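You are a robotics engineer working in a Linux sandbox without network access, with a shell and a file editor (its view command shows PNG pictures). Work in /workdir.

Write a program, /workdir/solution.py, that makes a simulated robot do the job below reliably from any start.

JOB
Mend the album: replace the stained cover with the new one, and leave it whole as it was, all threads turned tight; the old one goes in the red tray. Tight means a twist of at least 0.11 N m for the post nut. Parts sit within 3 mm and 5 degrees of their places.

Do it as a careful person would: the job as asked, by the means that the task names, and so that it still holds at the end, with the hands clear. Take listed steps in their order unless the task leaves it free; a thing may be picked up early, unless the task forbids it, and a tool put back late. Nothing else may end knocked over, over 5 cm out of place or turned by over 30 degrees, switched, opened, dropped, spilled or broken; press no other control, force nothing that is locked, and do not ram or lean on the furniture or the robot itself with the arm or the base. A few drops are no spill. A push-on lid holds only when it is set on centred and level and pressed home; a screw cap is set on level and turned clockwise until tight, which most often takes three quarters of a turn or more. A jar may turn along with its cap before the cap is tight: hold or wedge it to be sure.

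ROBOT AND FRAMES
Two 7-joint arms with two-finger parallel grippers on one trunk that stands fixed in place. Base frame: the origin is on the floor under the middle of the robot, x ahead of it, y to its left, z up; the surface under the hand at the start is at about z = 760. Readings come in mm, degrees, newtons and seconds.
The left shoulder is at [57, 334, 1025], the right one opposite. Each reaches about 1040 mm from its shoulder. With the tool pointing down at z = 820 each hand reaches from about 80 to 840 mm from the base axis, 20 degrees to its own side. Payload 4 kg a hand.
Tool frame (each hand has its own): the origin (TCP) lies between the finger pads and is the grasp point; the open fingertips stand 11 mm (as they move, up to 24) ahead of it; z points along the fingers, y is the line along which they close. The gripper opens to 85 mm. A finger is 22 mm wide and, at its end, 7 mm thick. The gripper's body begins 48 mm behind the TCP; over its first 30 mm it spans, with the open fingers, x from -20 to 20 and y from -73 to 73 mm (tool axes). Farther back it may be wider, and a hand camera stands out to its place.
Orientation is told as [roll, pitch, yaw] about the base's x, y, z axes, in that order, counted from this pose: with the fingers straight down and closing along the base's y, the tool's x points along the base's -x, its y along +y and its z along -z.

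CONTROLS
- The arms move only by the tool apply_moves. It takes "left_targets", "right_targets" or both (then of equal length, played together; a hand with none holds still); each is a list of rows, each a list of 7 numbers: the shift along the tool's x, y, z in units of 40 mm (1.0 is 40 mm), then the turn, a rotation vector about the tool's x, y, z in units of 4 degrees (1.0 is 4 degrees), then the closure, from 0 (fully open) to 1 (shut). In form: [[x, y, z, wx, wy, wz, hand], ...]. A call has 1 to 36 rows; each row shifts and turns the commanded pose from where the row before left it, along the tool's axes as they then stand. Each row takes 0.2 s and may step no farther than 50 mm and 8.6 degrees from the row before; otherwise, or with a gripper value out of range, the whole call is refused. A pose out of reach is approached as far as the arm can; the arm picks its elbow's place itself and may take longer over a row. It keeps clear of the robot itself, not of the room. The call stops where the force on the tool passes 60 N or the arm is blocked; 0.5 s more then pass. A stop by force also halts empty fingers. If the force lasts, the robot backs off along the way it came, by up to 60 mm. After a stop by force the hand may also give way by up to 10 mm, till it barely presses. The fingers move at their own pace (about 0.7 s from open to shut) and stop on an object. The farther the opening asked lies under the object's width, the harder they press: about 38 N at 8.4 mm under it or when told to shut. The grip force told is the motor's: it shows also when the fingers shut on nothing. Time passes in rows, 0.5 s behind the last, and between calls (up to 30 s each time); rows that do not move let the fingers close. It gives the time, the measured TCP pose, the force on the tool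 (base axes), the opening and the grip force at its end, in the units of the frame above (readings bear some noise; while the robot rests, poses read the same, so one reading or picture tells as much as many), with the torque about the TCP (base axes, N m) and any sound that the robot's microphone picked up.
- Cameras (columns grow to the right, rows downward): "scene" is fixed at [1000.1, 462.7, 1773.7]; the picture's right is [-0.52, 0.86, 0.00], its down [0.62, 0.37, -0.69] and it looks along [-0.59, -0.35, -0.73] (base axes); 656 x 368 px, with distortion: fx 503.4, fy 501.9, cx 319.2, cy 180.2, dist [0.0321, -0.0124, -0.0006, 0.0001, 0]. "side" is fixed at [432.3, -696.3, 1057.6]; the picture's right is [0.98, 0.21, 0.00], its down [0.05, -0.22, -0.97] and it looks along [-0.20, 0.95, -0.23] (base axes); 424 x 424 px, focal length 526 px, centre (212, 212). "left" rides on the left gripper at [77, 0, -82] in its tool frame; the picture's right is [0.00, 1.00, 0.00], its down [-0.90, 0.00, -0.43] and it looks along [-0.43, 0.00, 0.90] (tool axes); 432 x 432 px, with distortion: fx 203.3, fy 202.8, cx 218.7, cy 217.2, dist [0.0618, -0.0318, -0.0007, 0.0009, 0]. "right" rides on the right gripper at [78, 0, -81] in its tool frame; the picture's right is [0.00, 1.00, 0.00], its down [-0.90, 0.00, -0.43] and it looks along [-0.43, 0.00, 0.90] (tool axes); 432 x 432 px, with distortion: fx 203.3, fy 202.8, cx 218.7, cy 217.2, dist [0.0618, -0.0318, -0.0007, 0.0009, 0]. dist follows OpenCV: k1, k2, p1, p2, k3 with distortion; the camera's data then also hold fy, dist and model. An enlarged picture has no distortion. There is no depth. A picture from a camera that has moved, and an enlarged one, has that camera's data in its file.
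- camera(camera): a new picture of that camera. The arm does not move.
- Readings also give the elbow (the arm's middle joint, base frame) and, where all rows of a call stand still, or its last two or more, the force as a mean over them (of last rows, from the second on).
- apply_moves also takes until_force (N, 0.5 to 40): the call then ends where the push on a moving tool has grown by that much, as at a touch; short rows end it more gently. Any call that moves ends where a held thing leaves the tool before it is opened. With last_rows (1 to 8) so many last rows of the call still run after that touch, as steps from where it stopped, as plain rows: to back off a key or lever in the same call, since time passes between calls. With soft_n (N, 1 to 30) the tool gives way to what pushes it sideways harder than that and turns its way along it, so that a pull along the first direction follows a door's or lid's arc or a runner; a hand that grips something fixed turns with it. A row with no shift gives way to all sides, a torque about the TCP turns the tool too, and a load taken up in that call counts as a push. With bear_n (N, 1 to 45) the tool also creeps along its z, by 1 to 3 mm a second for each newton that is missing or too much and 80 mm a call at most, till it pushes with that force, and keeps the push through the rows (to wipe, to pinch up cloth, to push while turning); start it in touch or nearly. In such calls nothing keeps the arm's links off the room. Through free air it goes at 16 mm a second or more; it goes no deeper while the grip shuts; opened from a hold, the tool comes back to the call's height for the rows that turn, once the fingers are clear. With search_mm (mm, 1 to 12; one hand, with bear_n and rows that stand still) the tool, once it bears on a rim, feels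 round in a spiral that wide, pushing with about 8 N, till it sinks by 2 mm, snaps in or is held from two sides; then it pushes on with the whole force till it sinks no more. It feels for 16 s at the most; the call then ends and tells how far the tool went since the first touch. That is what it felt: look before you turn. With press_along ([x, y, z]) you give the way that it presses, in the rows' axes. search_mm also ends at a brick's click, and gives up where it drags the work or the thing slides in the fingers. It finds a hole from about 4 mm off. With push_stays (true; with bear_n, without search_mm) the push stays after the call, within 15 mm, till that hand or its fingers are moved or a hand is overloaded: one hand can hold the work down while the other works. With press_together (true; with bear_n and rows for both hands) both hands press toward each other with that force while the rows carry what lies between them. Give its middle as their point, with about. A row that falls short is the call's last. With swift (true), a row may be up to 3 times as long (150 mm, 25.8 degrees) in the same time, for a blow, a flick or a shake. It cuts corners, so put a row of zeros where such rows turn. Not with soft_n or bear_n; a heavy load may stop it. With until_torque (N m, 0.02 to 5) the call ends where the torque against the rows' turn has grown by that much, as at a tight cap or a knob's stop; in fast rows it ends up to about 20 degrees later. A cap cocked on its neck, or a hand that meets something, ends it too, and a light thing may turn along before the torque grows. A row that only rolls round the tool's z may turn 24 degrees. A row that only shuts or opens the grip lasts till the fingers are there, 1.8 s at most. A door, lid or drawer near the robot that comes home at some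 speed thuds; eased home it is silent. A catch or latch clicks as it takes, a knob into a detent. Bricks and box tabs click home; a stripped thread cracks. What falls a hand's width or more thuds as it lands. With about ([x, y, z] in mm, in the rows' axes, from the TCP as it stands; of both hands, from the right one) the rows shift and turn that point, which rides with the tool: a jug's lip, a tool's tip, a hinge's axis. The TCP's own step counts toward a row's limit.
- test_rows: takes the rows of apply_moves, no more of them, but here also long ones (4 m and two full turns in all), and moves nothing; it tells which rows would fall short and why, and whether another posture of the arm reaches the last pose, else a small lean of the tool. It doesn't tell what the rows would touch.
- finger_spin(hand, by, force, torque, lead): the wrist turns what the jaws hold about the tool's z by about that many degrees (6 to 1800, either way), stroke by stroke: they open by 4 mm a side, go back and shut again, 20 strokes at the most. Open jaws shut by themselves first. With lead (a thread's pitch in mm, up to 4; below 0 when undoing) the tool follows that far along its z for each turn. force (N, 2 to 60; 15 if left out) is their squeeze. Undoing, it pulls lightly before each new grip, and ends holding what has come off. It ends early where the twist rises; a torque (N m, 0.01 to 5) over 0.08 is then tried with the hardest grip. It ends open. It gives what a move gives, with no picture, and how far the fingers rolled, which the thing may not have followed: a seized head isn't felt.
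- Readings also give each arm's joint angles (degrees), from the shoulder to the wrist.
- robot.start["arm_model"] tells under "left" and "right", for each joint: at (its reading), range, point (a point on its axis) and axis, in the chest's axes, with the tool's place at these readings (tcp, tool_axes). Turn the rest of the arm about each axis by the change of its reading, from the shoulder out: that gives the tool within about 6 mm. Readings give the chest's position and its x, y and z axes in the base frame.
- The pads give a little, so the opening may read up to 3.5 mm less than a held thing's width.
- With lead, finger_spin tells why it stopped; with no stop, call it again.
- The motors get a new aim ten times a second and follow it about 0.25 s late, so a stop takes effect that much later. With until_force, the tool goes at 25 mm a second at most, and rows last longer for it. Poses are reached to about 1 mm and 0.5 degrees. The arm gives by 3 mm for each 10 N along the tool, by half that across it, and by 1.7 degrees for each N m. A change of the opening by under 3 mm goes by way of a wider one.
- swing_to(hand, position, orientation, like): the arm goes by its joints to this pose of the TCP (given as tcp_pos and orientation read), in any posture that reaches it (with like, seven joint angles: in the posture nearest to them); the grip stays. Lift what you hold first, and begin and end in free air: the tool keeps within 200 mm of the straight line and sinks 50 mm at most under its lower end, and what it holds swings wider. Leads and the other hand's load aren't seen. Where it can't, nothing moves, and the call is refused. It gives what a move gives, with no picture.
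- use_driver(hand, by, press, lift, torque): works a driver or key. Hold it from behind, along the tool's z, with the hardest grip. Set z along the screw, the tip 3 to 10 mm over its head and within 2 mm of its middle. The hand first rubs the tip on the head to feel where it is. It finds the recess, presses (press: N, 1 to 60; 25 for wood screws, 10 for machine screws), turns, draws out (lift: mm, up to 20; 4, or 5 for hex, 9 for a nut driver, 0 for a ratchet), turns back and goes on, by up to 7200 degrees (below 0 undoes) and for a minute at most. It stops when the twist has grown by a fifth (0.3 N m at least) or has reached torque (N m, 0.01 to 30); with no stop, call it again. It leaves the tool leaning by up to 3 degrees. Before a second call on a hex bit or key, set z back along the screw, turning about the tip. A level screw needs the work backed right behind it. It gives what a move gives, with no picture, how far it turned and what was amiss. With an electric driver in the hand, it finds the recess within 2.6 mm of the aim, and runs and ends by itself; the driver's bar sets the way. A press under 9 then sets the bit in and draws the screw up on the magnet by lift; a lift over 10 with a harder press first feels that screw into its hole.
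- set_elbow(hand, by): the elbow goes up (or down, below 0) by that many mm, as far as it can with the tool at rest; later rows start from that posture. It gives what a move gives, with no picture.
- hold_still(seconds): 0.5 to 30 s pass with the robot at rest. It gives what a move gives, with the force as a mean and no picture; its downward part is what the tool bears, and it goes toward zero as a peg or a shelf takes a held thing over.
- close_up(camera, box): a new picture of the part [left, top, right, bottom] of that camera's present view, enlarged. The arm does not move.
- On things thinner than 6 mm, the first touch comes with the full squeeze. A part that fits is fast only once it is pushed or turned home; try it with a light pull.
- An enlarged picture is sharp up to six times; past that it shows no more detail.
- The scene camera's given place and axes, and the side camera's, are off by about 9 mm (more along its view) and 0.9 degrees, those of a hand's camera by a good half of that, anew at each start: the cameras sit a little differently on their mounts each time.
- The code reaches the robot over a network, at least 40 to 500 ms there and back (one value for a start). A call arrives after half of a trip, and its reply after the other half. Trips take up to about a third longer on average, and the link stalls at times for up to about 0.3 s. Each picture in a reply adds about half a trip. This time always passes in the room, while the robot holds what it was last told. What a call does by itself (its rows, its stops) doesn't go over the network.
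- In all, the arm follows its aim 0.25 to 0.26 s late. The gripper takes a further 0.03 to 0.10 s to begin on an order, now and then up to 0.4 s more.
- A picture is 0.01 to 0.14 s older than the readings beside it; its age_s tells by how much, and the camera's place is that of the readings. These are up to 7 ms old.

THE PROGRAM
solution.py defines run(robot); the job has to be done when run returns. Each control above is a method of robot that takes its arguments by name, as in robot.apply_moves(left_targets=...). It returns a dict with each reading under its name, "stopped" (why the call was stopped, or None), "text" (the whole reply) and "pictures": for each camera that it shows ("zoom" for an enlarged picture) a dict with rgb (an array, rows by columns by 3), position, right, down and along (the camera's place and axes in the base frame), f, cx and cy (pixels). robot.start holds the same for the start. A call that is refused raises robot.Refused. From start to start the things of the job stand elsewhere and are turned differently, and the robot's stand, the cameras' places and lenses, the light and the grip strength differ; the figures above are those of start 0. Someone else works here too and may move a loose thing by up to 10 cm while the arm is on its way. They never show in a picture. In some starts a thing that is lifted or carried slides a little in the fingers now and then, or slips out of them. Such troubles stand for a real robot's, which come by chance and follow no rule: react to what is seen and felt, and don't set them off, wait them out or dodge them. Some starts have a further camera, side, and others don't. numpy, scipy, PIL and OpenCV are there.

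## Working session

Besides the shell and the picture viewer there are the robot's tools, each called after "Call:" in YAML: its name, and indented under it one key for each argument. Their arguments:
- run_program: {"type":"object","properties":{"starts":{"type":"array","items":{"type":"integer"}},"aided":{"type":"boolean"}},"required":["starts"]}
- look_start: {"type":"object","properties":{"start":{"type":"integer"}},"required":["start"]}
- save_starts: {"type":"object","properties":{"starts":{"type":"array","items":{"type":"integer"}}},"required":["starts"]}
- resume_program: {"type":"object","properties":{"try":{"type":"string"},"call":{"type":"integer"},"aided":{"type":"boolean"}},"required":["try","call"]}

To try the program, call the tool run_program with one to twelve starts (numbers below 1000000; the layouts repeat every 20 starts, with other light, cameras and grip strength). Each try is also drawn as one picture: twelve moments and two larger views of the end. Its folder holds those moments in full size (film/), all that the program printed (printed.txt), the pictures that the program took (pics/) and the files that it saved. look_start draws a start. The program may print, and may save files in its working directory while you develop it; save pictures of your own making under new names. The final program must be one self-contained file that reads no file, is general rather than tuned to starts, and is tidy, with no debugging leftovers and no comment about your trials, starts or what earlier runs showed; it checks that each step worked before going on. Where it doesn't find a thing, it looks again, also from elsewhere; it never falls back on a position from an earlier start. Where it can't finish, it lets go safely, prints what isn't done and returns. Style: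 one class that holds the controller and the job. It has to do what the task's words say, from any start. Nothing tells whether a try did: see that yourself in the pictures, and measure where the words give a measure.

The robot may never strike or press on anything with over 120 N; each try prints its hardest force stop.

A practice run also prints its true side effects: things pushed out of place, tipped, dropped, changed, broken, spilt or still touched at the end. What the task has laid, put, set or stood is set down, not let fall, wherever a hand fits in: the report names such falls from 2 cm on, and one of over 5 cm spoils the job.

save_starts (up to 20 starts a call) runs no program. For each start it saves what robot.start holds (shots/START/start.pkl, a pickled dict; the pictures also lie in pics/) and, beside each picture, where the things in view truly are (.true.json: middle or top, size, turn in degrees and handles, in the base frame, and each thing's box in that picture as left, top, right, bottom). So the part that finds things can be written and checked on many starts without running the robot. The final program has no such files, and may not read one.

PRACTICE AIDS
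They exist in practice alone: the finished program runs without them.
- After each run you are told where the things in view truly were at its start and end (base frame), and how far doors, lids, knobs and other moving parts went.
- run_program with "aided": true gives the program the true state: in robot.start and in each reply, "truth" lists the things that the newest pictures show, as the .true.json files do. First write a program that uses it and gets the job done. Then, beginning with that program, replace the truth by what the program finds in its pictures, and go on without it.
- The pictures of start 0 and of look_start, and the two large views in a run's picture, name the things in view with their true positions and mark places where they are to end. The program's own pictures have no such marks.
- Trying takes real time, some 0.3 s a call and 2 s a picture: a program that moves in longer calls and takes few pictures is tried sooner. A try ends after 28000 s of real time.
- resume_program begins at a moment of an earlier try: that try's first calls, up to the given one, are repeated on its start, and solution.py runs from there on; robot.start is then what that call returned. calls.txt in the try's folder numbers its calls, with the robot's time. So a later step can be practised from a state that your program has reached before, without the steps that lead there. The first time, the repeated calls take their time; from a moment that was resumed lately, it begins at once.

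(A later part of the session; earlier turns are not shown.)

```bash
cd /workdir && cat vis.py
```

```text
"""Mend a post-bound album: swap its stained cover for the new one.

The left hand does the work and finds everything with its own camera. A pose is a 4 x 4 frame,
a place is [x, y, z, roll, pitch, yaw], all in mm and degrees. A part's frame has its origin on
the part's underside, midway between the post holes, x along the spine and z up. The hand's
frame is the tool's, turned so that z points up the wrist and x away from the camera.
"""
import contextlib
import itertools
from types import SimpleNamespace

import cv2
import numpy as np
from scipy.optimize import least_squares
from scipy.spatial.transform import Rotation

X, Y, Z, ROLL, PITCH, YAW = range(6)
# Edges are those of a block, under an overhang, of a hole, of a round side, printed, or of a red area.
STEP, UNDER, RIM, FLANK, LINE, HUE = range(6)

FLIP = np.diag([-1.0, 1.0, -1.0])   # between the tool's axes and the hand's
TIP = 24.0                          # the fingertips below the TCP
POST_X = 42.0                       # the posts, from the middle of the spine
PAGES_TOP, BAR_TOP, STRIP_TOP, THREAD_TOP, POST_TOP = 22.0, 33.0, 39.0, 45.0, 48.0
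TRAY_FLOOR = 4.0


def frame(x=0.0, y=0.0, z=0.0, roll=0.0, pitch=0.0, yaw=0.0):
    pose = np.eye(4)
    pose[:3, :3] = Rotation.from_euler("xyz", [roll, pitch, yaw], degrees=True).as_matrix()
    pose[:3, 3] = x, y, z
    return pose


def place_of(pose, yaw_near=0.0):
    """The place of a pose, its yaw within half a turn of the given one."""
    pitch = np.degrees(np.arcsin(np.clip(-pose[2, 0], -1, 1)))
    roll, yaw = np.degrees(np.arctan2([pose[2, 1], pose[1, 0]], [pose[2, 2], pose[0, 0]]))
    return np.array([*pose[:3, 3], roll, pitch, yaw_near + wrap(yaw - yaw_near)])


def to_base(pose, points):
    return np.asarray(points, float) @ pose[:3, :3].T + pose[:3, 3]


def to_local(pose, points):
    return (np.asarray(points, float) - pose[:3, 3]) @ pose[:3, :3]


def moved(pose, x=0.0, y=0.0, z=0.0):
    """A pose shifted along the base's axes."""
    return frame(x, y, z) @ pose


def facing(pose, yaw):
    """The level pose at the same point with this yaw."""
    return frame(*pose[:3, 3], yaw=yaw)


def heading(pose):
    return place_of(pose)[YAW]


def lean(pose):
    return np.degrees(np.arccos(np.clip(pose[2, 2], -1, 1)))


def wrap(angle, period=360.0):
    return (angle + period / 2) % period - period / 2


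def apart(a, b):
    """The distance of two poses, seen from above."""
    return np.linalg.norm(a[:2, 3] - b[:2, 3])


def ramp(value, low, high):
    return np.clip((value - low) / (high - low), 0, 1)


def grid(*axes):
    return np.array(list(itertools.product(*axes)), float)


def path(corners, z, kind=STEP):
    """Edge samples as rows of point, tangent, the side (up or down) of their face, and kind."""
    samples = []
    for a, b in zip(corners, corners[1:]):
        length = np.hypot(*np.subtract(b, a))
        tangent = np.subtract(b, a) / length
        samples += [[*(a + tangent * s), z, *tangent, 0, 1, kind]
                    for s in np.linspace(2.5, length - 2.5, max(5, int(length / 4)))]
    return np.array(samples)


def rectangle(x0, x1, y0, y1, z, kind=STEP):
    return path([(x0, y0), (x1, y0), (x1, y1), (x0, y1), (x0, y0)], z, kind)


def ring(x, radius, z, count=16, side=1, kind=RIM):
    turns = np.arange(count) * 2 * np.pi / count
    return np.array([[x + radius * c, radius * s, z, -s, c, 0, side, kind]
                     for c, s in zip(np.cos(turns), np.sin(turns))])


def flanks(x, radius, z0, z1):
    """The two outlines of an upright cylinder; in place of a side they carry their radius."""
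    return np.array([[x, 0, z, 0, 0, 1, r, FLANK] for z in np.linspace(z0, z1, 8) for r in (-radius, radius)])


def post(x, foot):
    """A post that shows from the height foot upward."""
    return np.vstack([flanks(x, 3, foot + 2, POST_TOP - 2.5), ring(x, 3, POST_TOP - 2), ring(x, 2, POST_TOP)])


def holes(radius, z):
    return np.vstack([ring(-POST_X, radius, z), ring(POST_X, radius, z)])


def postures(*turns):
    return [frame()] + [frame(0, 0, 0, *turn) for turn in turns]


# A part is known by its edges, and by patches (colour, weight, x0, x1, y0, y1) at the height face
# whose weighted mean colours sum to more than likeness. It may have come to rest in any of its
# postures. Its boxes are what the hand must miss. Each axis may be off from the last sight of it by
# its doubt, or in the fingers by its play. The fingers close on its width with the TCP hold above
# its underside, at one of the offsets along x and one of the turns.
COVER_EDGES = np.vstack([rectangle(-64.4, 64.4, -87.3, -23.2, 3, LINE),
                         path([(-75, -12), (-75, -97.6), (75, -97.6), (75, -12)], 2.7),
                         path([(75, -12), (75, 12), (-75, 12), (-75, -12)], 10.4)])
COVER_PATCHES = [("blue", 0.6, -72, 72, -96, -14), ("blue", -0.6, -84, 84, -107, 14),
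                 ("red", 0.15, -73, 73, -11, 11), ("blue", -0.3, -73, 73, -10, 12)]
COVER = dict(boxes=[(-75, 75, -98, 12, 0, 3), (-75, 75, -12, 12, 0, 11)], face=5, period=360,
             postures=postures((14, 0), (-14, 0), (0, 12), (0, -12)),
             doubt=(6, 6, 1, 0, 0, 4), play=(3, 1, 2, 2, 3, 1.5), width=24.8, hold=28.5, offsets=(0, 15, -15, 30, -30, 45, -45), turns=(0,))
NUT = SimpleNamespace(
    edges=np.vstack([ring(0, 10.73, 12.9, 48, 1, STEP), ring(0, 10.73, 2.9, 48, -1, STEP), flanks(0, 10.8, 4, 12),
                     ring(0, 3.35, 13, 36), ring(0, 3.35, 0, 36, -1), ring(0, 8.25, 0, 12, -1, UNDER)]),
    patches=[("brass", 0.5, -8, 8, -8, 8), ("brass", -0.5, -20, 20, -20, 20), ("wood", 0.8, -8, 8, -8, 8),
             ("wood", -0.8, -20, 20, -20, 20), ("busy", 1.2, -12, 12, -12, 12), ("busy", -1.2, -20, 20, -20, 20)],
    likeness=0.15, postures=postures((180, 0), *[(0, 90, yaw) for yaw in range(0, 360, 30)]),
    boxes=[(-11, 11, -11, 11, 0, 13)], face=10, period=0,
    doubt=(3, 3, 0, 0, 0, 0), play=(2, 0.7, 0, 0, 0, 0), width=21.2, hold=28.0, offsets=(0, 6, -6), turns=range(0, 360, 15))
PARTS = {
    "new cover": SimpleNamespace(
        edges=np.vstack([COVER_EDGES, holes(4.15, 11)]),
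        patches=COVER_PATCHES + [("blue", 0.4, -45, 15, -80, -35)], likeness=0.45, **COVER),
    "stained cover": SimpleNamespace(
        edges=COVER_EDGES,
        patches=COVER_PATCHES + [("light", 0.2, -45, 15, -80, -35), ("blue", -0.7, -45, 15, -80, -35),
                                 ("blue", 0.3, 48, 72, -94, -16), ("blue", 0.2, -72, -60, -94, -16)],
        likeness=0.38, **COVER),
    "album": SimpleNamespace(
        edges=np.vstack([rectangle(-71, 71, -94, 10.2, PAGES_TOP),
                         post(-POST_X, PAGES_TOP), post(POST_X, PAGES_TOP)]),
        patches=[("light", 2.0, -71, 71, -94, 10), ("light", -2.0, -84, 84, -107, 23),
                 ("brass", 0.5, -48, -36, -6, 6), ("brass", 0.5, 36, 48, -6, 6)], likeness=0.3,
        boxes=[(-75, 75, -98, 12, 0, PAGES_TOP)] + [(x - 3, x + 3, -3, 3, 0, POST_TOP) for x in (-POST_X, POST_X)],
        face=PAGES_TOP, period=360, postures=postures(), doubt=(7, 7, 0, 0, 0, 4)),
    "strip": SimpleNamespace(
        edges=np.vstack([rectangle(-62, 62, -9, 9, 5.2), holes(3.44, 5)]),
        patches=[("wood", 1.6, -61, 61, -8, 8), ("wood", -1.6, -72, 72, -18, 18)], likeness=0.25,
        boxes=[(-62, 62, -9, 9, 0, 6)], face=6, period=180,
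        postures=postures((0, 14), (0, -14), (30, 0), (-30, 0)),
        doubt=(4, 4, 1, 0, 0, 3), play=(3, 1, 2, 0, 3, 1.5), width=18.0, hold=25.2, offsets=(0, 15, -15, 30, -30, 45, -45), turns=(0,)),
    "near nut": NUT,
    "far nut": NUT,
    "tray": SimpleNamespace(
        edges=np.vstack([path([(-84, -75), (84, -75)], 20, HUE), path([(95, -64), (95, 64)], 20, HUE),
                         path([(84, 75), (-84, 75)], 20, HUE), path([(-95, 64), (-95, -64)], 20, HUE)]),
        patches=[("red", 2.6, -96, 96, -76, 76), ("red", -1.1, -76, 76, -56, 56),
                 ("red", -1.0, -120, 120, -100, 100)], likeness=0.45,
        boxes=[(-95, 95, -75, 75, 0, TRAY_FLOOR), (-95, 95, -75, -71, 0, 22), (-95, 95, 71, 75, 0, 22),
               (-95, -91, -75, 75, 0, 22), (91, 95, -75, 75, 0, 22)],
        face=18, period=180, postures=postures(), doubt=(7, 7, 0, 0, 0, 3)),
    "cover rest": SimpleNamespace(
        boxes=[(-54, -44, -88, 2, 0, 12), (44, 54, -88, 2, 0, 12), (-54, 54, -49, -37, 0, 12)]),
}


def corners_of(part):
    return np.vstack([grid(box[0:2], box[2:4], box[4:6]) for box in part.boxes])


def middle_of(part):
    corners = corners_of(part)
    return (corners.min(0) + corners.max(0)) / 2


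def fill(boxes, spacing):
    """Points that fill boxes."""
    return np.vstack([grid(*[np.linspace(low, high, 2 + int((high - low) / spacing))
                             for low, high in zip(box[::2], box[1::2])]) for box in boxes])


def camera_of(picture):
    camera = frame(*picture["position"])
    camera[:3, :3] = Rotation.from_matrix(np.transpose([picture[k] for k in ("right", "down", "along")])).as_matrix()
    return camera


def make_view(picture, mount, hand, opening, load):
    """A picture with its camera, the hand, and the load as its pose in the hand and its part."""
    return SimpleNamespace(rgb=picture["rgb"].astype(np.float32) / 255, camera=camera_of(picture) @ mount,
                           focal=picture["f"], centre=np.array([picture["cx"], picture["cy"]]) - 0.5,
                           hand=hand, opening=opening, load=load, filtered={})


def corrected(view, error):
    """The same view with its camera moved by an error of its mount."""
    return SimpleNamespace(**{**vars(view), "camera": view.camera @ error})


def project(view, points):
    local = to_local(view.camera, points)
    return view.focal * local[..., :2] / np.maximum(local[..., 2:], 1) + view.centre


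def in_sight(view, points):
    """Which points lie in the picture and are hidden neither by the gripper nor by its load."""
    pixels = project(view, points)
    seen = ((pixels > 2) & (pixels < np.array(view.rgb.shape[1::-1]) - 3)).all(-1)
    eye = to_local(view.hand, view.camera[:3, 3])
    ray = to_local(view.hand, points) - eye
    for x, lowest, gap in ((-12, -TIP, view.opening / 2), (12, -TIP, view.opening / 2),
                           (-20, 12, view.opening / 2), (-20, 42, 0)):
        reach = (x - eye[X]) / np.maximum(ray[..., X], 1e-6)
        hit = eye + ray * reach[..., None]
        seen &= ~((reach < 1) & (hit[..., Z] > lowest - 1) & (abs(hit[..., Y]) > gap - 1.5))
    if view.load is not None:
        in_hand, part = view.load
        eye, ray = to_local(in_hand, eye), ray @ in_hand[:3, :3]
        hit = eye + ray * ((part.face - eye[Z]) / np.minimum(ray[..., Z], -1e-6))[..., None]
        x0, x1, y0, y1 = np.add(part.boxes[0][:4], [-6, 6, -4, 4])
        seen &= ~((x0 < hit[..., X]) & (hit[..., X] < x1) & (y0 < hit[..., Y]) & (hit[..., Y] < y1))
    return seen


def colours_at(view, points):
    """How much (0 to 1) of each colour the picture shows at a sheet of points; nil where not seen."""
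    rgb = cv2.remap(cv2.GaussianBlur(view.rgb, (0, 0), 0.7), project(view, points).astype(np.float32),
                    None, cv2.INTER_LINEAR)
    r, g, b = np.moveaxis(rgb, -1, 0)
    dark, bright = np.percentile(view.rgb[::4, ::4, 1], [35, 99])
    dark = min(dark, 0.45 * bright)
    light = ramp((g - dark) / (bright - dark), 0.22, 0.42)
    red, warmth = ramp((r - g) / (r + g + 0.08), 0.15, 0.21), (r - b) / (r + b + 0.08)
    seen = in_sight(view, points)
    table_warmth = np.median(warmth[seen & (light == 0)]) if np.any(seen & (light == 0)) else 0
    colours = {"blue": ramp(-warmth, 0.06, 0.14), "red": red, "light": light,
               "brass": ramp((g - b) / (g + b + 0.2), 0.18, 0.3), "wood": light * ramp(warmth, 0.04, 0.1) * (1 - red),
               "busy": ramp(np.linalg.norm(np.gradient(rgb, axis=(0, 1)), axis=(0, 3)), 0.03, 0.1),
               "seen": 1.0, "bare": (abs(warmth - table_warmth) < 0.1) & (light < 0.8)}
    return {name: (share * seen).astype(np.float32) for name, share in colours.items()}


def sheet(x0, x1, y0, y1, z, grain):
    x, y = np.mgrid[x0:x1 + grain:grain, y0:y1 + grain:grain]
    return np.stack([x, y, np.full(x.shape, z)], -1)


def likeness(view, part, pose):
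    return sum(weight * colours_at(view, to_base(pose, sheet(*area, part.face, 2.0)))[colour].mean()
               for colour, weight, *area in part.patches)


def colour_scores(views, part, points, grain):
    """For a part's face at each of a sheet of points: the best likeness of the colours, and its yaw."""
    shown = [colours_at(view, points) for view in views]
    colours = {name: sum(each[name] for each in shown) for name in shown[0]}
    half = int(1.35 * np.abs([patch[2:] for patch in part.patches]).max() / grain)
    offsets = sheet(-half, half, -half, half, 0, 1) * grain
    yaws, scores = np.arange(-part.period / 2, part.period / 2 + 1, 5.0), []
    for yaw in yaws:
        u, v, _ = np.moveaxis(to_local(frame(yaw=yaw), offsets), -1, 0)
        kernels = {}
        for colour, weight, x0, x1, y0, y1 in part.patches:
            inside = ((x0 <= u) & (u <= x1) & (y0 <= v) & (v <= y1)).astype(np.float32)
            kernels[colour] = kernels.get(colour, 0) + inside * (weight / inside.sum())
        scores.append(sum(cv2.filter2D(colours[colour] / np.maximum(colours["seen"], 1), -1, kernel,
                                       borderType=cv2.BORDER_CONSTANT) for colour, kernel in kernels.items()))
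    return np.max(scores, axis=0), yaws[np.argmax(scores, axis=0)]


def rough_poses(views, part, centre, reach, heights):
    """Level poses, within reach of a centre, where the colours are like the part's; the likeliest first."""
    size = np.abs([patch[2:] for patch in part.patches]).max()
    grain, span = (1.5 if part is NUT else 3.0), reach + 1.35 * size
    x, y = centre[:2]
    points = np.array([sheet(x - span, x + span, y - span, y + span, z + part.face, grain) for z in heights])
    scores, yaws = np.stack([colour_scores(views, part, layer, grain) for layer in points], axis=1)
    scores[np.linalg.norm(points[..., :2] - (x, y), axis=-1) > reach] = -1
    found = []
    while scores.max() > part.likeness and len(found) < 6:
        top = np.unravel_index(scores.argmax(), scores.shape)
        found.append(frame(*points[top] - (0, 0, part.face), yaw=yaws[top]))
        scores[np.linalg.norm(points[..., :2] - points[top][:2], axis=-1) < 0.7 * size] = -1
    return found


def facing_edges(view, edges, pose):
    """The edge samples that face the camera, with the flanks moved out to the outline."""
    side, kind = edges[:, 6], edges[:, 7]
    to_eye = to_local(pose, view.camera[:3, 3]) - edges[:, :3]
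    to_eye /= np.linalg.norm(to_eye, axis=1, keepdims=True)
    sideways = np.cross(edges[:, 3:6], to_eye)
    aslant = np.linalg.norm(sideways, axis=1) + 1e-9
    shifted = edges.copy()
    shifted[:, :3] += sideways * ((kind == FLANK) * side / aslant)[:, None]
    wall_shows = (sideways[:, Z] < -0.15) & ((kind == STEP) | (kind == UNDER) & (to_eye[:, Z] < 0.5))
    return shifted[np.where(kind == FLANK, aslant > 0.25, (side * to_eye[:, Z] > 0.15) | wall_shows)]


def visible_edges(view, edges, pose):
    """The model's edges that this view shows: points in the part, normals in the picture, kinds."""
    edges = facing_edges(view, edges, pose)
    edges = edges[in_sight(view, to_base(pose, edges[:, :3]))]
    along = (project(view, to_base(pose, edges[:, :3] + 0.1 * edges[:, 3:6]))
             - project(view, to_base(pose, edges[:, :3])))
    return edges[:, :3], along[:, ::-1] * [1, -1] / (np.linalg.norm(along, axis=1, keepdims=True) + 1e-9), edges[:, 7]


def edge_image(view, kind, blur):
    """For each pixel, the quadratic form that tells an edge's strength from its normal."""
    if (kind, blur) not in view.filtered:
        red, green = view.rgb[..., [0, 0]], view.rgb[..., [1, 1]]
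        image = (red - green) / (red + green + 0.08) if kind == HUE else view.rgb
        gy, gx = np.gradient(cv2.GaussianBlur(image, (0, 0), blur) * blur, axis=(0, 1))
        if kind == LINE:
            (rxy, rxx), ryy = np.gradient(gx[..., 0] * blur), np.gradient(gy[..., 0] * blur, axis=0)
            view.filtered[kind, blur] = -2 * np.dstack([rxx, 2 * rxy, ryy])
        else:
            view.filtered[kind, blur] = np.dstack([(gx * gx).sum(2), 2 * (gx * gy).sum(2), (gy * gy).sum(2)])
    return view.filtered[kind, blur]


def edge_strength(view, pixels, normals, kinds, blur):
    """How clearly (0 to 1) an edge with each sample's normal runs through each of its pixels."""
    kinds = np.where(kinds < LINE, STEP, kinds)
    form = np.c_[normals[:, 0] ** 2, normals.prod(1), normals[:, 1] ** 2][:, None]
    strength = np.zeros(pixels.shape[:2])
    for kind in np.unique(kinds):
        rows = kinds == kind
        values = cv2.remap(edge_image(view, kind, blur), pixels[rows].astype(np.float32), None, cv2.INTER_CUBIC)
        strength[rows] = np.maximum((values * form[rows]).sum(2), 0) ** (1 if kind == LINE else 0.5)
    return strength / (strength + 0.04)


def search(views, edges, pose, spreads):
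    """The pose with the clearest edges, by ever narrower random samples about the best so far."""
    random = np.random.default_rng(0)
    best = random.normal(0, spreads, (40, 6))
    best -= best.mean(0)
    for _ in range(12):
        changes = random.multivariate_normal(best.mean(0), 1.2 * np.cov(best.T), 400)
        turns = Rotation.from_euler("xyz", changes[:, 3:], degrees=True).as_matrix()
        score = -0.002 * np.sum((changes / np.maximum(spreads, 1e-3)) ** 2, axis=1)
        for view in views:
            points, normals, kind = visible_edges(view, edges, pose @ frame(*best.mean(0)))
            if len(points):
                pixels = project(view, to_base(pose, (turns @ points.T).transpose(2, 0, 1) + changes[:, :3]))
                blur = float(np.clip(round(np.median(pixels.std(1)) / 3), 1, 4))
                score += edge_strength(view, pixels, normals, kind, blur).mean(0) / len(views)
        best = changes[np.argsort(score)[-30:]]
    return pose @ frame(*best[-1])


def match(view, edges, pose, window):
    """For each visible edge sample, the strongest edge within window pixels across it."""
    points, normals, kind = visible_edges(view, edges, pose)
    if not len(points):
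        return points, normals, normals, kind
    pixels = project(view, to_base(pose, points))
    offsets = np.arange(-window, window + 0.25, 0.5)
    strength = edge_strength(view, pixels[:, None] + offsets[:, None] * normals[:, None], normals, kind, 1.0)
    peak = (strength * (1 - 0.15 * (offsets / window) ** 2)).argmax(1)
    inner = np.clip(peak, 1, len(offsets) - 2)
    a, b, c = [strength[np.arange(len(inner)), inner + k] for k in (-1, 0, 1)]
    shift = offsets[inner] + np.clip(0.25 * (a - c) / np.minimum(a - 2 * b + c, -1e-6), -0.5, 0.5)
    return points, normals, pixels + shift[:, None] * normals, b * ((peak == inner) & (b > 0.15))


def solve(views, matches, pose, spreads, camera_spreads):
    """Least squares for the pose and for an error that all the views' cameras share."""
    spreads = np.r_[spreads, camera_spreads].astype(float)
    free = np.flatnonzero(spreads)

    def unpack(values):
        change = np.zeros(12)
        change[free] = values
        return pose @ frame(*change[:6]), frame(*change[6:])

    def misses(values):
        tried, error = unpack(values)
        found = [0.3 * values / spreads[free]]
        for view, (points, normals, pixels, weight) in zip(views, matches):
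            miss = project(corrected(view, error), to_base(tried, points)) - pixels
            found.append(np.sum(miss * normals, axis=1) * weight)
        return np.concatenate(found)

    start = np.zeros(len(free))
    if any(camera_spreads):
        start = least_squares(misses, start).x
    return unpack(least_squares(misses, start, loss="cauchy", f_scale=0.4, max_nfev=30).x)


def agreement(view, edges, pose):
    """The share of the visible edges that the picture bears out; nil when few are visible."""
    points, _, pixels, weight = match(view, edges, pose, 3.0)
    if len(points) <= 0.3 * len(facing_edges(view, edges, pose)):
        return 0.0
    miss = np.linalg.norm(project(view, to_base(pose, points)) - pixels, axis=1)
    scale = view.focal / np.linalg.norm(pose[:3, 3] - view.camera[:3, 3])
    return float(np.mean((weight > 0.15) & (miss < max(1.0, 0.3 * scale))))


def fit(views, edges, pose, spreads):
    """The pose that fits the views, and how well in the best two. Spreads tell how far each axis may be off."""
    found, slack = [], np.multiply((0.5, 0.5, 0, 0, 0, 0), len(views) > 2)
    for start in (pose, search(views, edges, pose, spreads)):
        seen = views
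        for window in (4.0, 3.0, 2.0):
            start, error = solve(seen, [match(view, edges, start, window) for view in seen], start, spreads, slack)
            seen = [corrected(view, error) for view in seen]
        found.append((start, np.mean(sorted(agreement(view, edges, start) for view in seen)[-2:])))
    return max(found, key=lambda result: result[1])


def fit_postures(views, part, spot, table):
    """The best fit of a part near a level pose, whichever way it has come to rest there."""
    middle, found = frame(*middle_of(part)), []
    spreads = np.add(part.doubt, (1, 1, 4, 7, 7, 0) if len(part.postures) > 1 else 0)
    for posture in part.postures:
        pose, agreed = fit(views, part.edges, spot @ middle @ posture @ np.linalg.inv(middle), spreads)
        sunken = to_base(pose, part.edges[:, :3])[:, Z].min() < table - 2
        found.append((pose, 0 if sunken else agreed - (0.04 if found else 0)))
        pose, agreed = max(found, key=lambda result: result[1])
        if len(found) > 1 and agreed > 0.85:
            break
    if lean(pose) < 8:
        level, level_agreed = fit(views, part.edges, facing(pose, heading(pose)), part.doubt)
        if level_agreed > agreed - 0.05:
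            return level, level_agreed
    return pose, agreed
```

```bash
cd /workdir && sed -n 1,420p job.py
```

```text
TABLE_GUESS = 760.0
SHOULDER, REACH = np.array([57.0, 334.0]), 700.0
OUTLOOKS = [(450, 50), (420, 230), (420, -130), (560, 100), (330, 20)]
PARKING = (370, -470)                  # where the right hand waits
STROKE_CW, STROKE_CCW = -20.0, 268.0   # the yaws between which the wrist turns a nut
STROKE_RISE = 0.8                      # how far such a stroke moves the nut along its post
TIGHT = 0.18                           # N m, with a margin over the twist that the job asks for
TOPPLED = 30.0                         # the lean from which a nut has to be righted
NUT_MIDDLE = np.array([0.0, 0.0, 8.0])
LEVEL = np.array([1, 1, 1, 0, 0, 1])   # takes the lean out of a place
EASY_JOINTS = {"left": [0, 40, -50, 90, 35, 80, 120], "right": [30, 5, 0, 110, 0, 65, 110]}
TRIES = 8
SEATS = {"album": frame(), "stained cover": frame(z=PAGES_TOP), "new cover": frame(z=PAGES_TOP),
         "strip": frame(z=BAR_TOP), "near nut": frame(-POST_X, 0, STRIP_TOP), "far nut": frame(POST_X, 0, STRIP_TOP)}
IN_TRAY = frame(0, 35, TRAY_FLOOR)
GRIPPER_BODY = fill([(-20, 20, -55, 55, 35, 80), (-37, 54, -37, 37, 83, 97), (-92, -62, -22, 22, 80, 98),
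                     (-45, 45, -45, 45, 140, 150)], 20)
LINE_OF_SIGHT = np.linspace((-14, 0, -8), (-38, 0, 28), 7)   # from what lies between the fingers toward the camera


def hand_points(opening):
    """Points, in the hand's frame, that fill the two fingers, the gripper's body and the line of sight."""
    fingers = [[x, side * (opening / 2 + share * (7 if height < 7 else 10.5 + 0.43 * height)), height - TIP]
               for x, side, share, height in grid(np.linspace(-11, 11, 5), (-1, 1), np.linspace(0, 1, 5),
                                                  (0, 7, 14, 21, 28, 35, 45))]
    return np.vstack([fingers, GRIPPER_BODY, LINE_OF_SIGHT])


def kept_above(hand, floor):
    """A pose of the hand, raised if need be so that the fingertips' corners stay above a height."""
    return moved(hand, z=max(0, floor - to_base(hand, grid((-11, 11), (0,), (-TIP,)))[:, Z].min()))


def sideways_yaws(point):
    """Yaws at which the arm can lean the hand either way over a point."""
    outward = np.degrees(np.arctan2(*(point[:2] - SHOULDER)[::-1]))
    return [outward + side + turn for turn in (0, 20, -20) for side in (90, 270)]


def toppled(name, pose):
    return PARTS[name] is NUT and lean(pose) > TOPPLED


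def grasps(name, pose):
    """Poses of the hand in which it can hold a part, the better ones first."""
    part = PARTS[name]
    if not toppled(name, pose):
        return [pose @ frame(yaw=turn) @ frame(offset, 0, part.hold) for offset in part.offsets for turn in part.turns]
    middle, floor = to_base(pose, NUT_MIDDLE), to_base(pose, NUT.edges[:, :3])[:, Z].min()
    if lean(pose) < 180 - TOPPLED:
        ways = [(0, np.degrees(np.arctan2(-pose[Y, Z], -pose[X, Z])), offset) for offset in part.offsets]
    else:
        ways = [(-40, yaw, 5) for yaw in sideways_yaws(middle)] + [(0, *way) for way in grid(part.turns, part.offsets)]
    return [kept_above(frame(*middle, pitch=pitch, yaw=yaw) @ frame(offset, 0, TIP - 4), floor + 1.2)
            for pitch, yaw, offset in ways]


class AlbumMender:
    """The controller and the job. A step that goes wrong raises RuntimeError and is tried afresh."""

    def __init__(self, robot):
        self.robot = robot
        self.table = TABLE_GUESS
        self.poses = {}              # where each part was last known to be
        self.unsure = set()          # the parts that may lie otherwise by now
        self.top = "stained cover"   # the layer by which the album is recognised
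        self.load = None             # the part in the fingers, ...
        self.in_hand = None          # ... its pose there ...
        self.home = None             # ... and where it can be set down
        self.closure = 0.0
        self.read(robot.start)
        self.mount = np.eye(4)       # how the camera truly sits, against what it reports
        self.lens = make_view(robot.start["pictures"]["left"], self.mount, self.hand, 0, None)
        self.eye = np.linalg.inv(self.hand) @ self.lens.camera

    # ----- moving -----

    def read(self, reply):
        self.reply = reply
        self.hand = frame(*reply["left_tcp_pos"], *reply["left_orientation"])
        self.aim = place_of(self.hand, 170 - reply["left_joint angles"][6])
        if self.load:
            self.poses[self.load] = self.hand @ self.in_hand

    def rows_to(self, place, step=30.0):
        """Rows from the aim to a place, which becomes the aim."""
        change = place - self.aim
        count = int(np.ceil(max(np.linalg.norm(change[:3]) / step, abs(change[3:]).sum() / 8.2, 1e-9)))
        rows = []
        for _ in range(count):
            move = np.linalg.inv(frame(*self.aim)) @ frame(*(self.aim + change / count))
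            self.aim = self.aim + change / count
            turn = Rotation.from_matrix(move[:3, :3]).as_rotvec(degrees=True)
            rows.append([*(FLIP @ move[:3, 3] / 40), *(FLIP @ turn / 4), self.closure])
        return rows

    def rows_by(self, shift, step=30.0):
        return self.rows_to(self.aim + [*shift, 0, 0, 0], step)

    def rows_up(self, by, step=30.0):
        return self.rows_by((0, 0, by), step)

    def rows_easing(self):
        """Rows that take back what the arm has given under its push."""
        return self.rows_up(np.clip(0.35 * self.reply["left_contact_force"][Z], 0, 4))

    def rows_opening(self, opening):
        """A row that moves the fingers to an opening; 0 is the full grip."""
        self.closure = float(np.clip(0.99 - opening / 88.5, 0, 1)) if opening else 1.0
        return self.pause(1)

    def rows_twisting(self, yaw, rate=24.0):
        """Rows that roll the hand about its own axis to a yaw, by rate degrees each."""
        turn, self.aim[YAW] = yaw - self.aim[YAW], yaw
        count = int(abs(turn) / rate) + 1
        return [[0, 0, 0, 0, 0, -turn / count / 4, self.closure]] * count

    def pause(self, count):
        return [[0, 0, 0, 0, 0, 0, self.closure]] * count

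    def play(self, rows, **options):
        """Play rows; tell whether they ended at a touch or twist that the options were set for."""
        for first in range(0, len(rows), 36):
            self.read(self.robot.apply_moves(left_targets=np.array(rows[first:first + 36]).tolist(), **options))
            stopped = self.reply["stopped"]
            if self.load and ("left the tool" in str(stopped)
                              or self.reply["left_opening"] < PARTS[self.load].width - 6):
                name, self.load = self.load, None
                self.unsure.add(name)
                raise RuntimeError(f"the {name} slipped out of the fingers")
            if stopped and ("until_force" in options or "until_torque" in options):
                return True
            if stopped:
                raise RuntimeError(stopped)
        return False

    def swing(self, hand, x, y, yaw):
        """Bring an arm into an easy posture, its hand high over the table."""
        self.read(self.robot.swing_to(hand=hand, position=[x, y, self.table + 320], orientation=[0, 0, yaw],
                                      like=EASY_JOINTS[hand]))

    def set_opening(self, opening):
        self.play(self.rows_opening(opening))

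    def safe_height(self):
        """The TCP's height at which the hand and its load pass over everything."""
        if not self.load:
            return self.table + 100
        return self.table + POST_TOP + 10 - to_base(self.in_hand, corners_of(PARTS[self.load]))[:, Z].min()

    def rise(self, step=15.0):
        self.play(self.rows_up(max(self.safe_height() - self.aim[Z], 0), step) + self.pause(1))

    def travel(self, target):
        """Go to a pose with the hand level at the safe height; below that height, feel the way."""
        place, safe = place_of(target, 135), self.safe_height()
        above = place.copy()
        above[Z] = max(place[Z], safe)
        rows = self.rows_up(safe - self.aim[Z], 15) if self.aim[Z] < safe - 1 else []
        self.play(rows + self.rows_to(self.aim * LEVEL) + self.rows_to(above * LEVEL)
                  + self.rows_to(above) + self.pause(1))
        if place[Z] < safe - 1 and self.play(self.rows_to(place, 5) + self.pause(1), until_force=4):
            raise RuntimeError("something is in the hand's way")

    def settle(self, target, tolerance):
        """Correct the hand's pose until the fingertips are within tolerance of their aim."""
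        for bound in np.linspace(tolerance, tolerance + 0.4, 10):
            error = place_of(target, self.aim[YAW]) - self.aim
            miss = to_base(target, [0, 0, -TIP]) - to_base(self.hand, [0, 0, -TIP])
            if np.linalg.norm(miss[:2]) < bound and abs(miss[Z]) < 0.8 and abs(error[3:]).max() < 0.4:
                return
            error[3:] *= abs(error[3:]) > 0.25
            self.play(self.rows_to(self.aim + error * (0.7 if np.linalg.norm(miss) < 1.5 else 1)) + self.pause(2))
        if np.linalg.norm(miss) > 2:
            raise RuntimeError("the hand does not reach its place")

    def feel_down(self, depth, slow, down=(0, 0, -1)):
        """Go straight down, the last part slowly; tell whether that ended at a touch."""
        fast = self.rows_by(np.multiply(down, depth - slow), 5) if depth > slow else []
        return self.play(fast + self.rows_by(np.multiply(down, min(depth, slow)), 2), until_force=2.5)

    def release(self, name):
        """Open the fingers just clear of a part and lift them off it."""
        self.load = None
        self.play(self.rows_easing() + self.rows_opening(PARTS[name].width + 8))
        self.rise()

    # ----- seeing -----

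    def look(self, points=None):
        """A view from where the hand is, enlarged to hold the points."""
        size = len(self.lens.rgb)
        side, corner = size, np.zeros(2)
        if points is not None:
            self.lens.camera = self.hand @ self.eye @ self.mount
            pixels = project(self.lens, points).clip(0, size)
            side = int(np.clip(np.ptp(pixels, axis=0).max() + 24, size / 6, size))
            corner = np.clip((pixels.min(0) + pixels.max(0) - side) / 2, 0, size - side)
        left, top = corner.astype(int).tolist()
        picture = self.robot.close_up(camera="left", box=[left, top, left + side, top + side])["pictures"]["zoom"]
        hand = camera_of(picture) @ np.linalg.inv(self.eye)
        load = (self.in_hand, PARTS[self.load]) if self.load else None
        return make_view(picture, self.mount, hand, self.reply["left_opening"], load)

    def look_at(self, name, pose):
        return self.look(to_base(pose, corners_of(PARTS[name])))

    def stand_over(self, point, yaw, height=0.0, aside=0.0):
        """Bring the camera above a point, the TCP at a height over the table or else at the safe one."""
        z = max(self.table + height, self.safe_height())
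        ahead = -self.eye[X, 3] - 0.2 * (z + self.eye[Z, 3] - point[Z])
        offset = to_base(frame(*point, yaw=yaw), [ahead, aside, 0])[:2] - SHOULDER
        offset *= min(1, np.sqrt(REACH ** 2 - (z - self.table) ** 2) / np.linalg.norm(offset))
        self.travel(frame(*(SHOULDER + offset), z, yaw=yaw))

    def views_round(self, point, size, height=0.0):
        """Views from four sides of all that lies within size of a point."""
        views = []
        if not self.load:
            self.set_opening(85)
        first = 0 if self.aim[YAW] < 135 else 180
        for yaw, aside in ((first, -60), (first, 60), (first + 90, 60), (first + 90, -60)):
            self.stand_over(point, yaw, height, aside)
            views.append(self.look(point + to_base(frame(yaw=yaw), grid((-size, size), (-size, size), (0,)))))
        return views

    def survey(self, x, y):
        """A view of the table from high up."""
        if not self.load:
            self.set_opening(85)
        self.travel(frame(x, y, self.table + 320))
        return self.look()

    def recognise(self, name):
        """Whether a picture from here shows the part about where it should be; if so, note its pose."""
        part = PARTS[name]
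        pose, agreed = fit([self.look_at(name, self.poses[name])], part.edges, self.poses[name], part.doubt)
        if agreed > 0.62:
            self.poses[name] = pose
        return agreed > 0.62

    def apart_from_others(self, name, pose):
        """Whether a pose is not that of another part of the same shape."""
        return all(apart(pose, known) > 15 or abs(pose[Z, 3] - known[Z, 3]) > 10
                   for other, known in self.poses.items()
                   if other != name and PARTS[other].boxes == PARTS[name].boxes)

    def sightings(self, name):
        """Rough poses of a part, from one outlook after another."""
        for x, y in OUTLOOKS:
            poses = rough_poses([self.survey(x, y)], PARTS[name], (x, y), 330, [self.table + 10])
            yield from [pose for pose in poses if np.linalg.norm(pose[:2, 3] - SHOULDER) < REACH + 60
                        and self.apart_from_others(name, pose)][:2]

    def examine(self, name, guess):
        """Whether close views show the part near a guess, however it lies; if so, note its pose."""
        part = PARTS[name]
        centre = np.r_[to_base(guess, middle_of(part))[:2], self.table + 10]
        views = self.views_round(centre, 90 + part.boxes[0][1] / 2, 150)
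        heights = self.table + np.arange(0, 48 if len(part.postures) > 1 else 1, 6)
        spots = rough_poses(views, part, guess[:3, 3], 110, heights)
        pose, best = None, 0.7
        for spot in [spot for spot in spots if self.apart_from_others(name, spot)][:3]:
            if part is NUT:
                views = self.views_round(to_base(spot, NUT_MIDDLE), 15)
            fitted, agreed = fit_postures(views, part, spot, self.table)
            if agreed > best and self.apart_from_others(name, fitted):
                pose, best = fitted, agreed
            if best > 0.8:
                break
        if pose is None:
            return False
        if part is NUT and lean(pose) < 0.1 and pose[Z, 3] < self.table + 1.2:
            pose[Z, 3] = self.table
        if part.period == 180 and abs(wrap(heading(pose) - heading(self.poses.get(name, frame())))) > 90:
            pose = pose @ frame(yaw=180)
        self.poses[name] = pose
        self.unsure.discard(name)
        return True

    def find(self, name):
        """Look for a part where it should be, then round about there, then all over the table."""
        part, last = PARTS[name], self.poses.get(name)
        if last is not None and name not in self.unsure:
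            self.stand_over(to_base(last, middle_of(part)), self.aim[YAW] if part is NUT else heading(last),
                            *((150, -70) if name == "tray" else ()))
            if self.recognise(name):
                return
            print(f"The {name} is not where it was; looking for it.")
        guesses = itertools.chain([] if last is None else [last], self.sightings(name))
        if not any(self.examine(name, guess) for guess in guesses):
            raise LookupError(f"the {name} is nowhere to be seen")

    def on_album(self, name):
        """Whether the part was last seen with the posts through it."""
        holes_at = [[0, 0, 0]] if PARTS[name] is NUT else [[-POST_X, 0, 0], [POST_X, 0, 0]]
        off = to_local(self.poses["album"] @ SEATS[name], to_base(self.poses[name], holes_at)) - holes_at
        return bool(np.all(abs(off - [0, 0, 3]) < [5, 5, 5]) and lean(self.poses[name]) < 12)

    def move_album(self, pose):
        """Note a new pose of the album, and with it of the strip and nuts that ride on it."""
        album = frame(*pose[:2, 3], self.table, yaw=heading(pose))
        for name in ("strip", "near nut", "far nut"):
            if name not in self.poses:
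                self.poses[name] = album @ SEATS[name]
            elif self.on_album(name):
                self.poses[name] = album @ np.linalg.inv(self.poses["album"]) @ self.poses[name]
        self.poses["album"], self.poses[self.top] = album, album @ SEATS[self.top]

    def find_album(self):
        album = self.poses["album"]
        self.find(self.top)
        seen, self.poses["album"] = self.poses[self.top], album
        self.move_album(seen)

    def sight_posts(self, pose, offsets, foot):
        """The exact pose of posts at these offsets from a pose on the table, showing from foot up."""
        edges = np.vstack([post(x, foot) for x in offsets])
        spreads = (1.5, 1.5, 0, 0, 0, 1.5 if len(offsets) > 1 else 0)
        pose, agreed = fit([self.look(to_base(pose, edges[:, :3]))], edges, pose, spreads)
        if agreed < 0.5:
            raise RuntimeError("the posts do not show where they should be")
        return pose

    def sight_load(self):
        """See how the load lies in the fingers."""
        part = PARTS[self.load]
        view = self.look_at(self.load, self.poses[self.load])
        view.load = None
        for spreads in (part.play, np.add(part.play, (5, 2, 4, 5, 8, 3))):
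            pose, agreed = fit([view], part.edges, self.poses[self.load], spreads)
            if agreed > 0.65:
                self.poses[self.load], self.in_hand = pose, np.linalg.inv(view.hand) @ pose
                return
        raise RuntimeError(f"the {self.load} lies askew in the fingers")

    def front_edge(self):
        """How near the robot the table is known to reach."""
        return min(to_base(self.poses[name], corners_of(PARTS[name]))[:, X].min()
                   for name in ("album", "tray", "cover rest") if name in self.poses)

    def free_spots(self, name):
        """Poses on bare table near the album with room for a part and the fingers, the best first."""
        grain, half = 4.0, 18
        points = sheet(self.front_edge(), 760, -400, 560, self.table, grain)
        from_album = abs(to_local(self.poses["album"], points) - middle_of(PARTS["album"]))
        bare = colours_at(self.survey(*OUTLOOKS[0]), points)["bare"] * np.any(from_album[..., :2] > (90, 70), axis=-1)
        room = cv2.distanceTransform(np.pad(bare, 1).astype(np.uint8), cv2.DIST_L2, 5)[1:-1, 1:-1] * grain
        room[np.linalg.norm(points[..., :2] - SHOULDER, axis=-1) > REACH + 10] = 0
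        way = np.linalg.norm(points - self.poses["album"][:3, 3], axis=-1)
        length, width, _ = corners_of(PARTS[name]).max(0)
        yaws, scores = range(-30, 150, 15), []
        for yaw in yaws:
            u, v, _ = np.moveaxis(abs(to_local(frame(yaw=yaw), sheet(-half, half, -half, half, 0, 1) * grain)), -1, 0)
            shape = ((u <= length) & (v <= width) | (u <= 12) & (v <= width + 20)).astype(np.uint8)
            margin = cv2.erode(room, shape, borderType=cv2.BORDER_CONSTANT, borderValue=0)
            scores.append(np.where(margin > 0, np.minimum(margin, 18) - 0.04 * way, -np.inf))
        scores, spots = np.array(scores), []
        while scores.max() > -np.inf and len(spots) < 25:
            turn, *best = np.unravel_index(scores.argmax(), scores.shape)
            spots.append(frame(*points[tuple(best)], yaw=yaws[turn]))
            scores[:, np.linalg.norm(points - spots[-1][:3, 3], axis=-1) < 25] = -np.inf
        if not spots:
            raise RuntimeError(f"there is no free place for the {name}")
        return spots

    # ----- picking and placing -----

    def clearance(self, points, name):
        """How far (4 at most) points stay to the side of all parts but one; -20 if they enter the table."""
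        gap = 4.0 if points[:, Z].min() > self.table - 0.5 else -20.0
        for other, pose in self.poses.items():
            x, y, z = to_local(pose, points).T
            for x0, x1, y0, y1, _, top in PARTS[other].boxes if other != name else []:
                gap = np.max([x0 - x, x - x1, y0 - y, y - y1], axis=0)[z < top - 0.5].min(initial=gap)
        return gap

    def roomiest(self, name, hands, opening):
        """The first of these poses of the hand that has the most clearance, and that clearance."""
        points = hand_points(opening)
        return max(((hand, self.clearance(to_base(hand, points), name)) for hand in hands), key=lambda pair: pair[1])

    def best_grasp(self, name, pose):
        return self.roomiest(name, grasps(name, pose), PARTS[name].width + 8)

    def approach(self, name, hand, gap=4.0):
        """Lower the fingers to a gap on each side of a part, after a last look; tell whether they got there."""
        grasp = np.linalg.inv(self.poses[name]) @ hand
        self.set_opening(PARTS[name].width + 2 * gap)
        self.travel(hand @ frame(z=18))
        if not toppled(name, self.poses[name]) and not self.recognise(name):
            raise RuntimeError(f"the {name} is no longer under the hand")
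        hand = self.poses[name] @ grasp
        self.settle(hand @ frame(z=15), 0.8)
        self.feel_down(to_local(hand, self.aim[:3])[Z], 8, -hand[:3, Z])
        return to_local(hand, self.aim[:3])[Z] < 2.5

    def grip(self, name):
        """Shut the fingers on a part, which squares it up between them."""
        self.set_opening(0)
        if abs(self.reply["left_opening"] - PARTS[name].width) > 2.5:
            raise RuntimeError(f"the fingers have not caught the {name}")
        self.home, self.in_hand = self.poses[name].copy(), np.linalg.inv(self.hand) @ self.poses[name]
        if not toppled(name, self.home):
            self.in_hand = frame(self.in_hand[X, 3], 0, self.in_hand[Z, 3])

    def lift(self, name):
        """Take the gripped part as the load and raise it slowly, as it may be on the posts."""
        self.load, self.poses[name] = name, self.hand @ self.in_hand
        if name == self.top:
            self.top = "album"
        self.rise(7)

    def pick(self, name):
        """Lift a loose part; first pull it clear if it is hemmed in, and right it if it is a toppled nut."""
        for _ in range(6):
            hand, room = self.best_grasp(name, self.poses[name])
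            spots = self.free_spots(name) if toppled(name, self.poses[name]) else None
```

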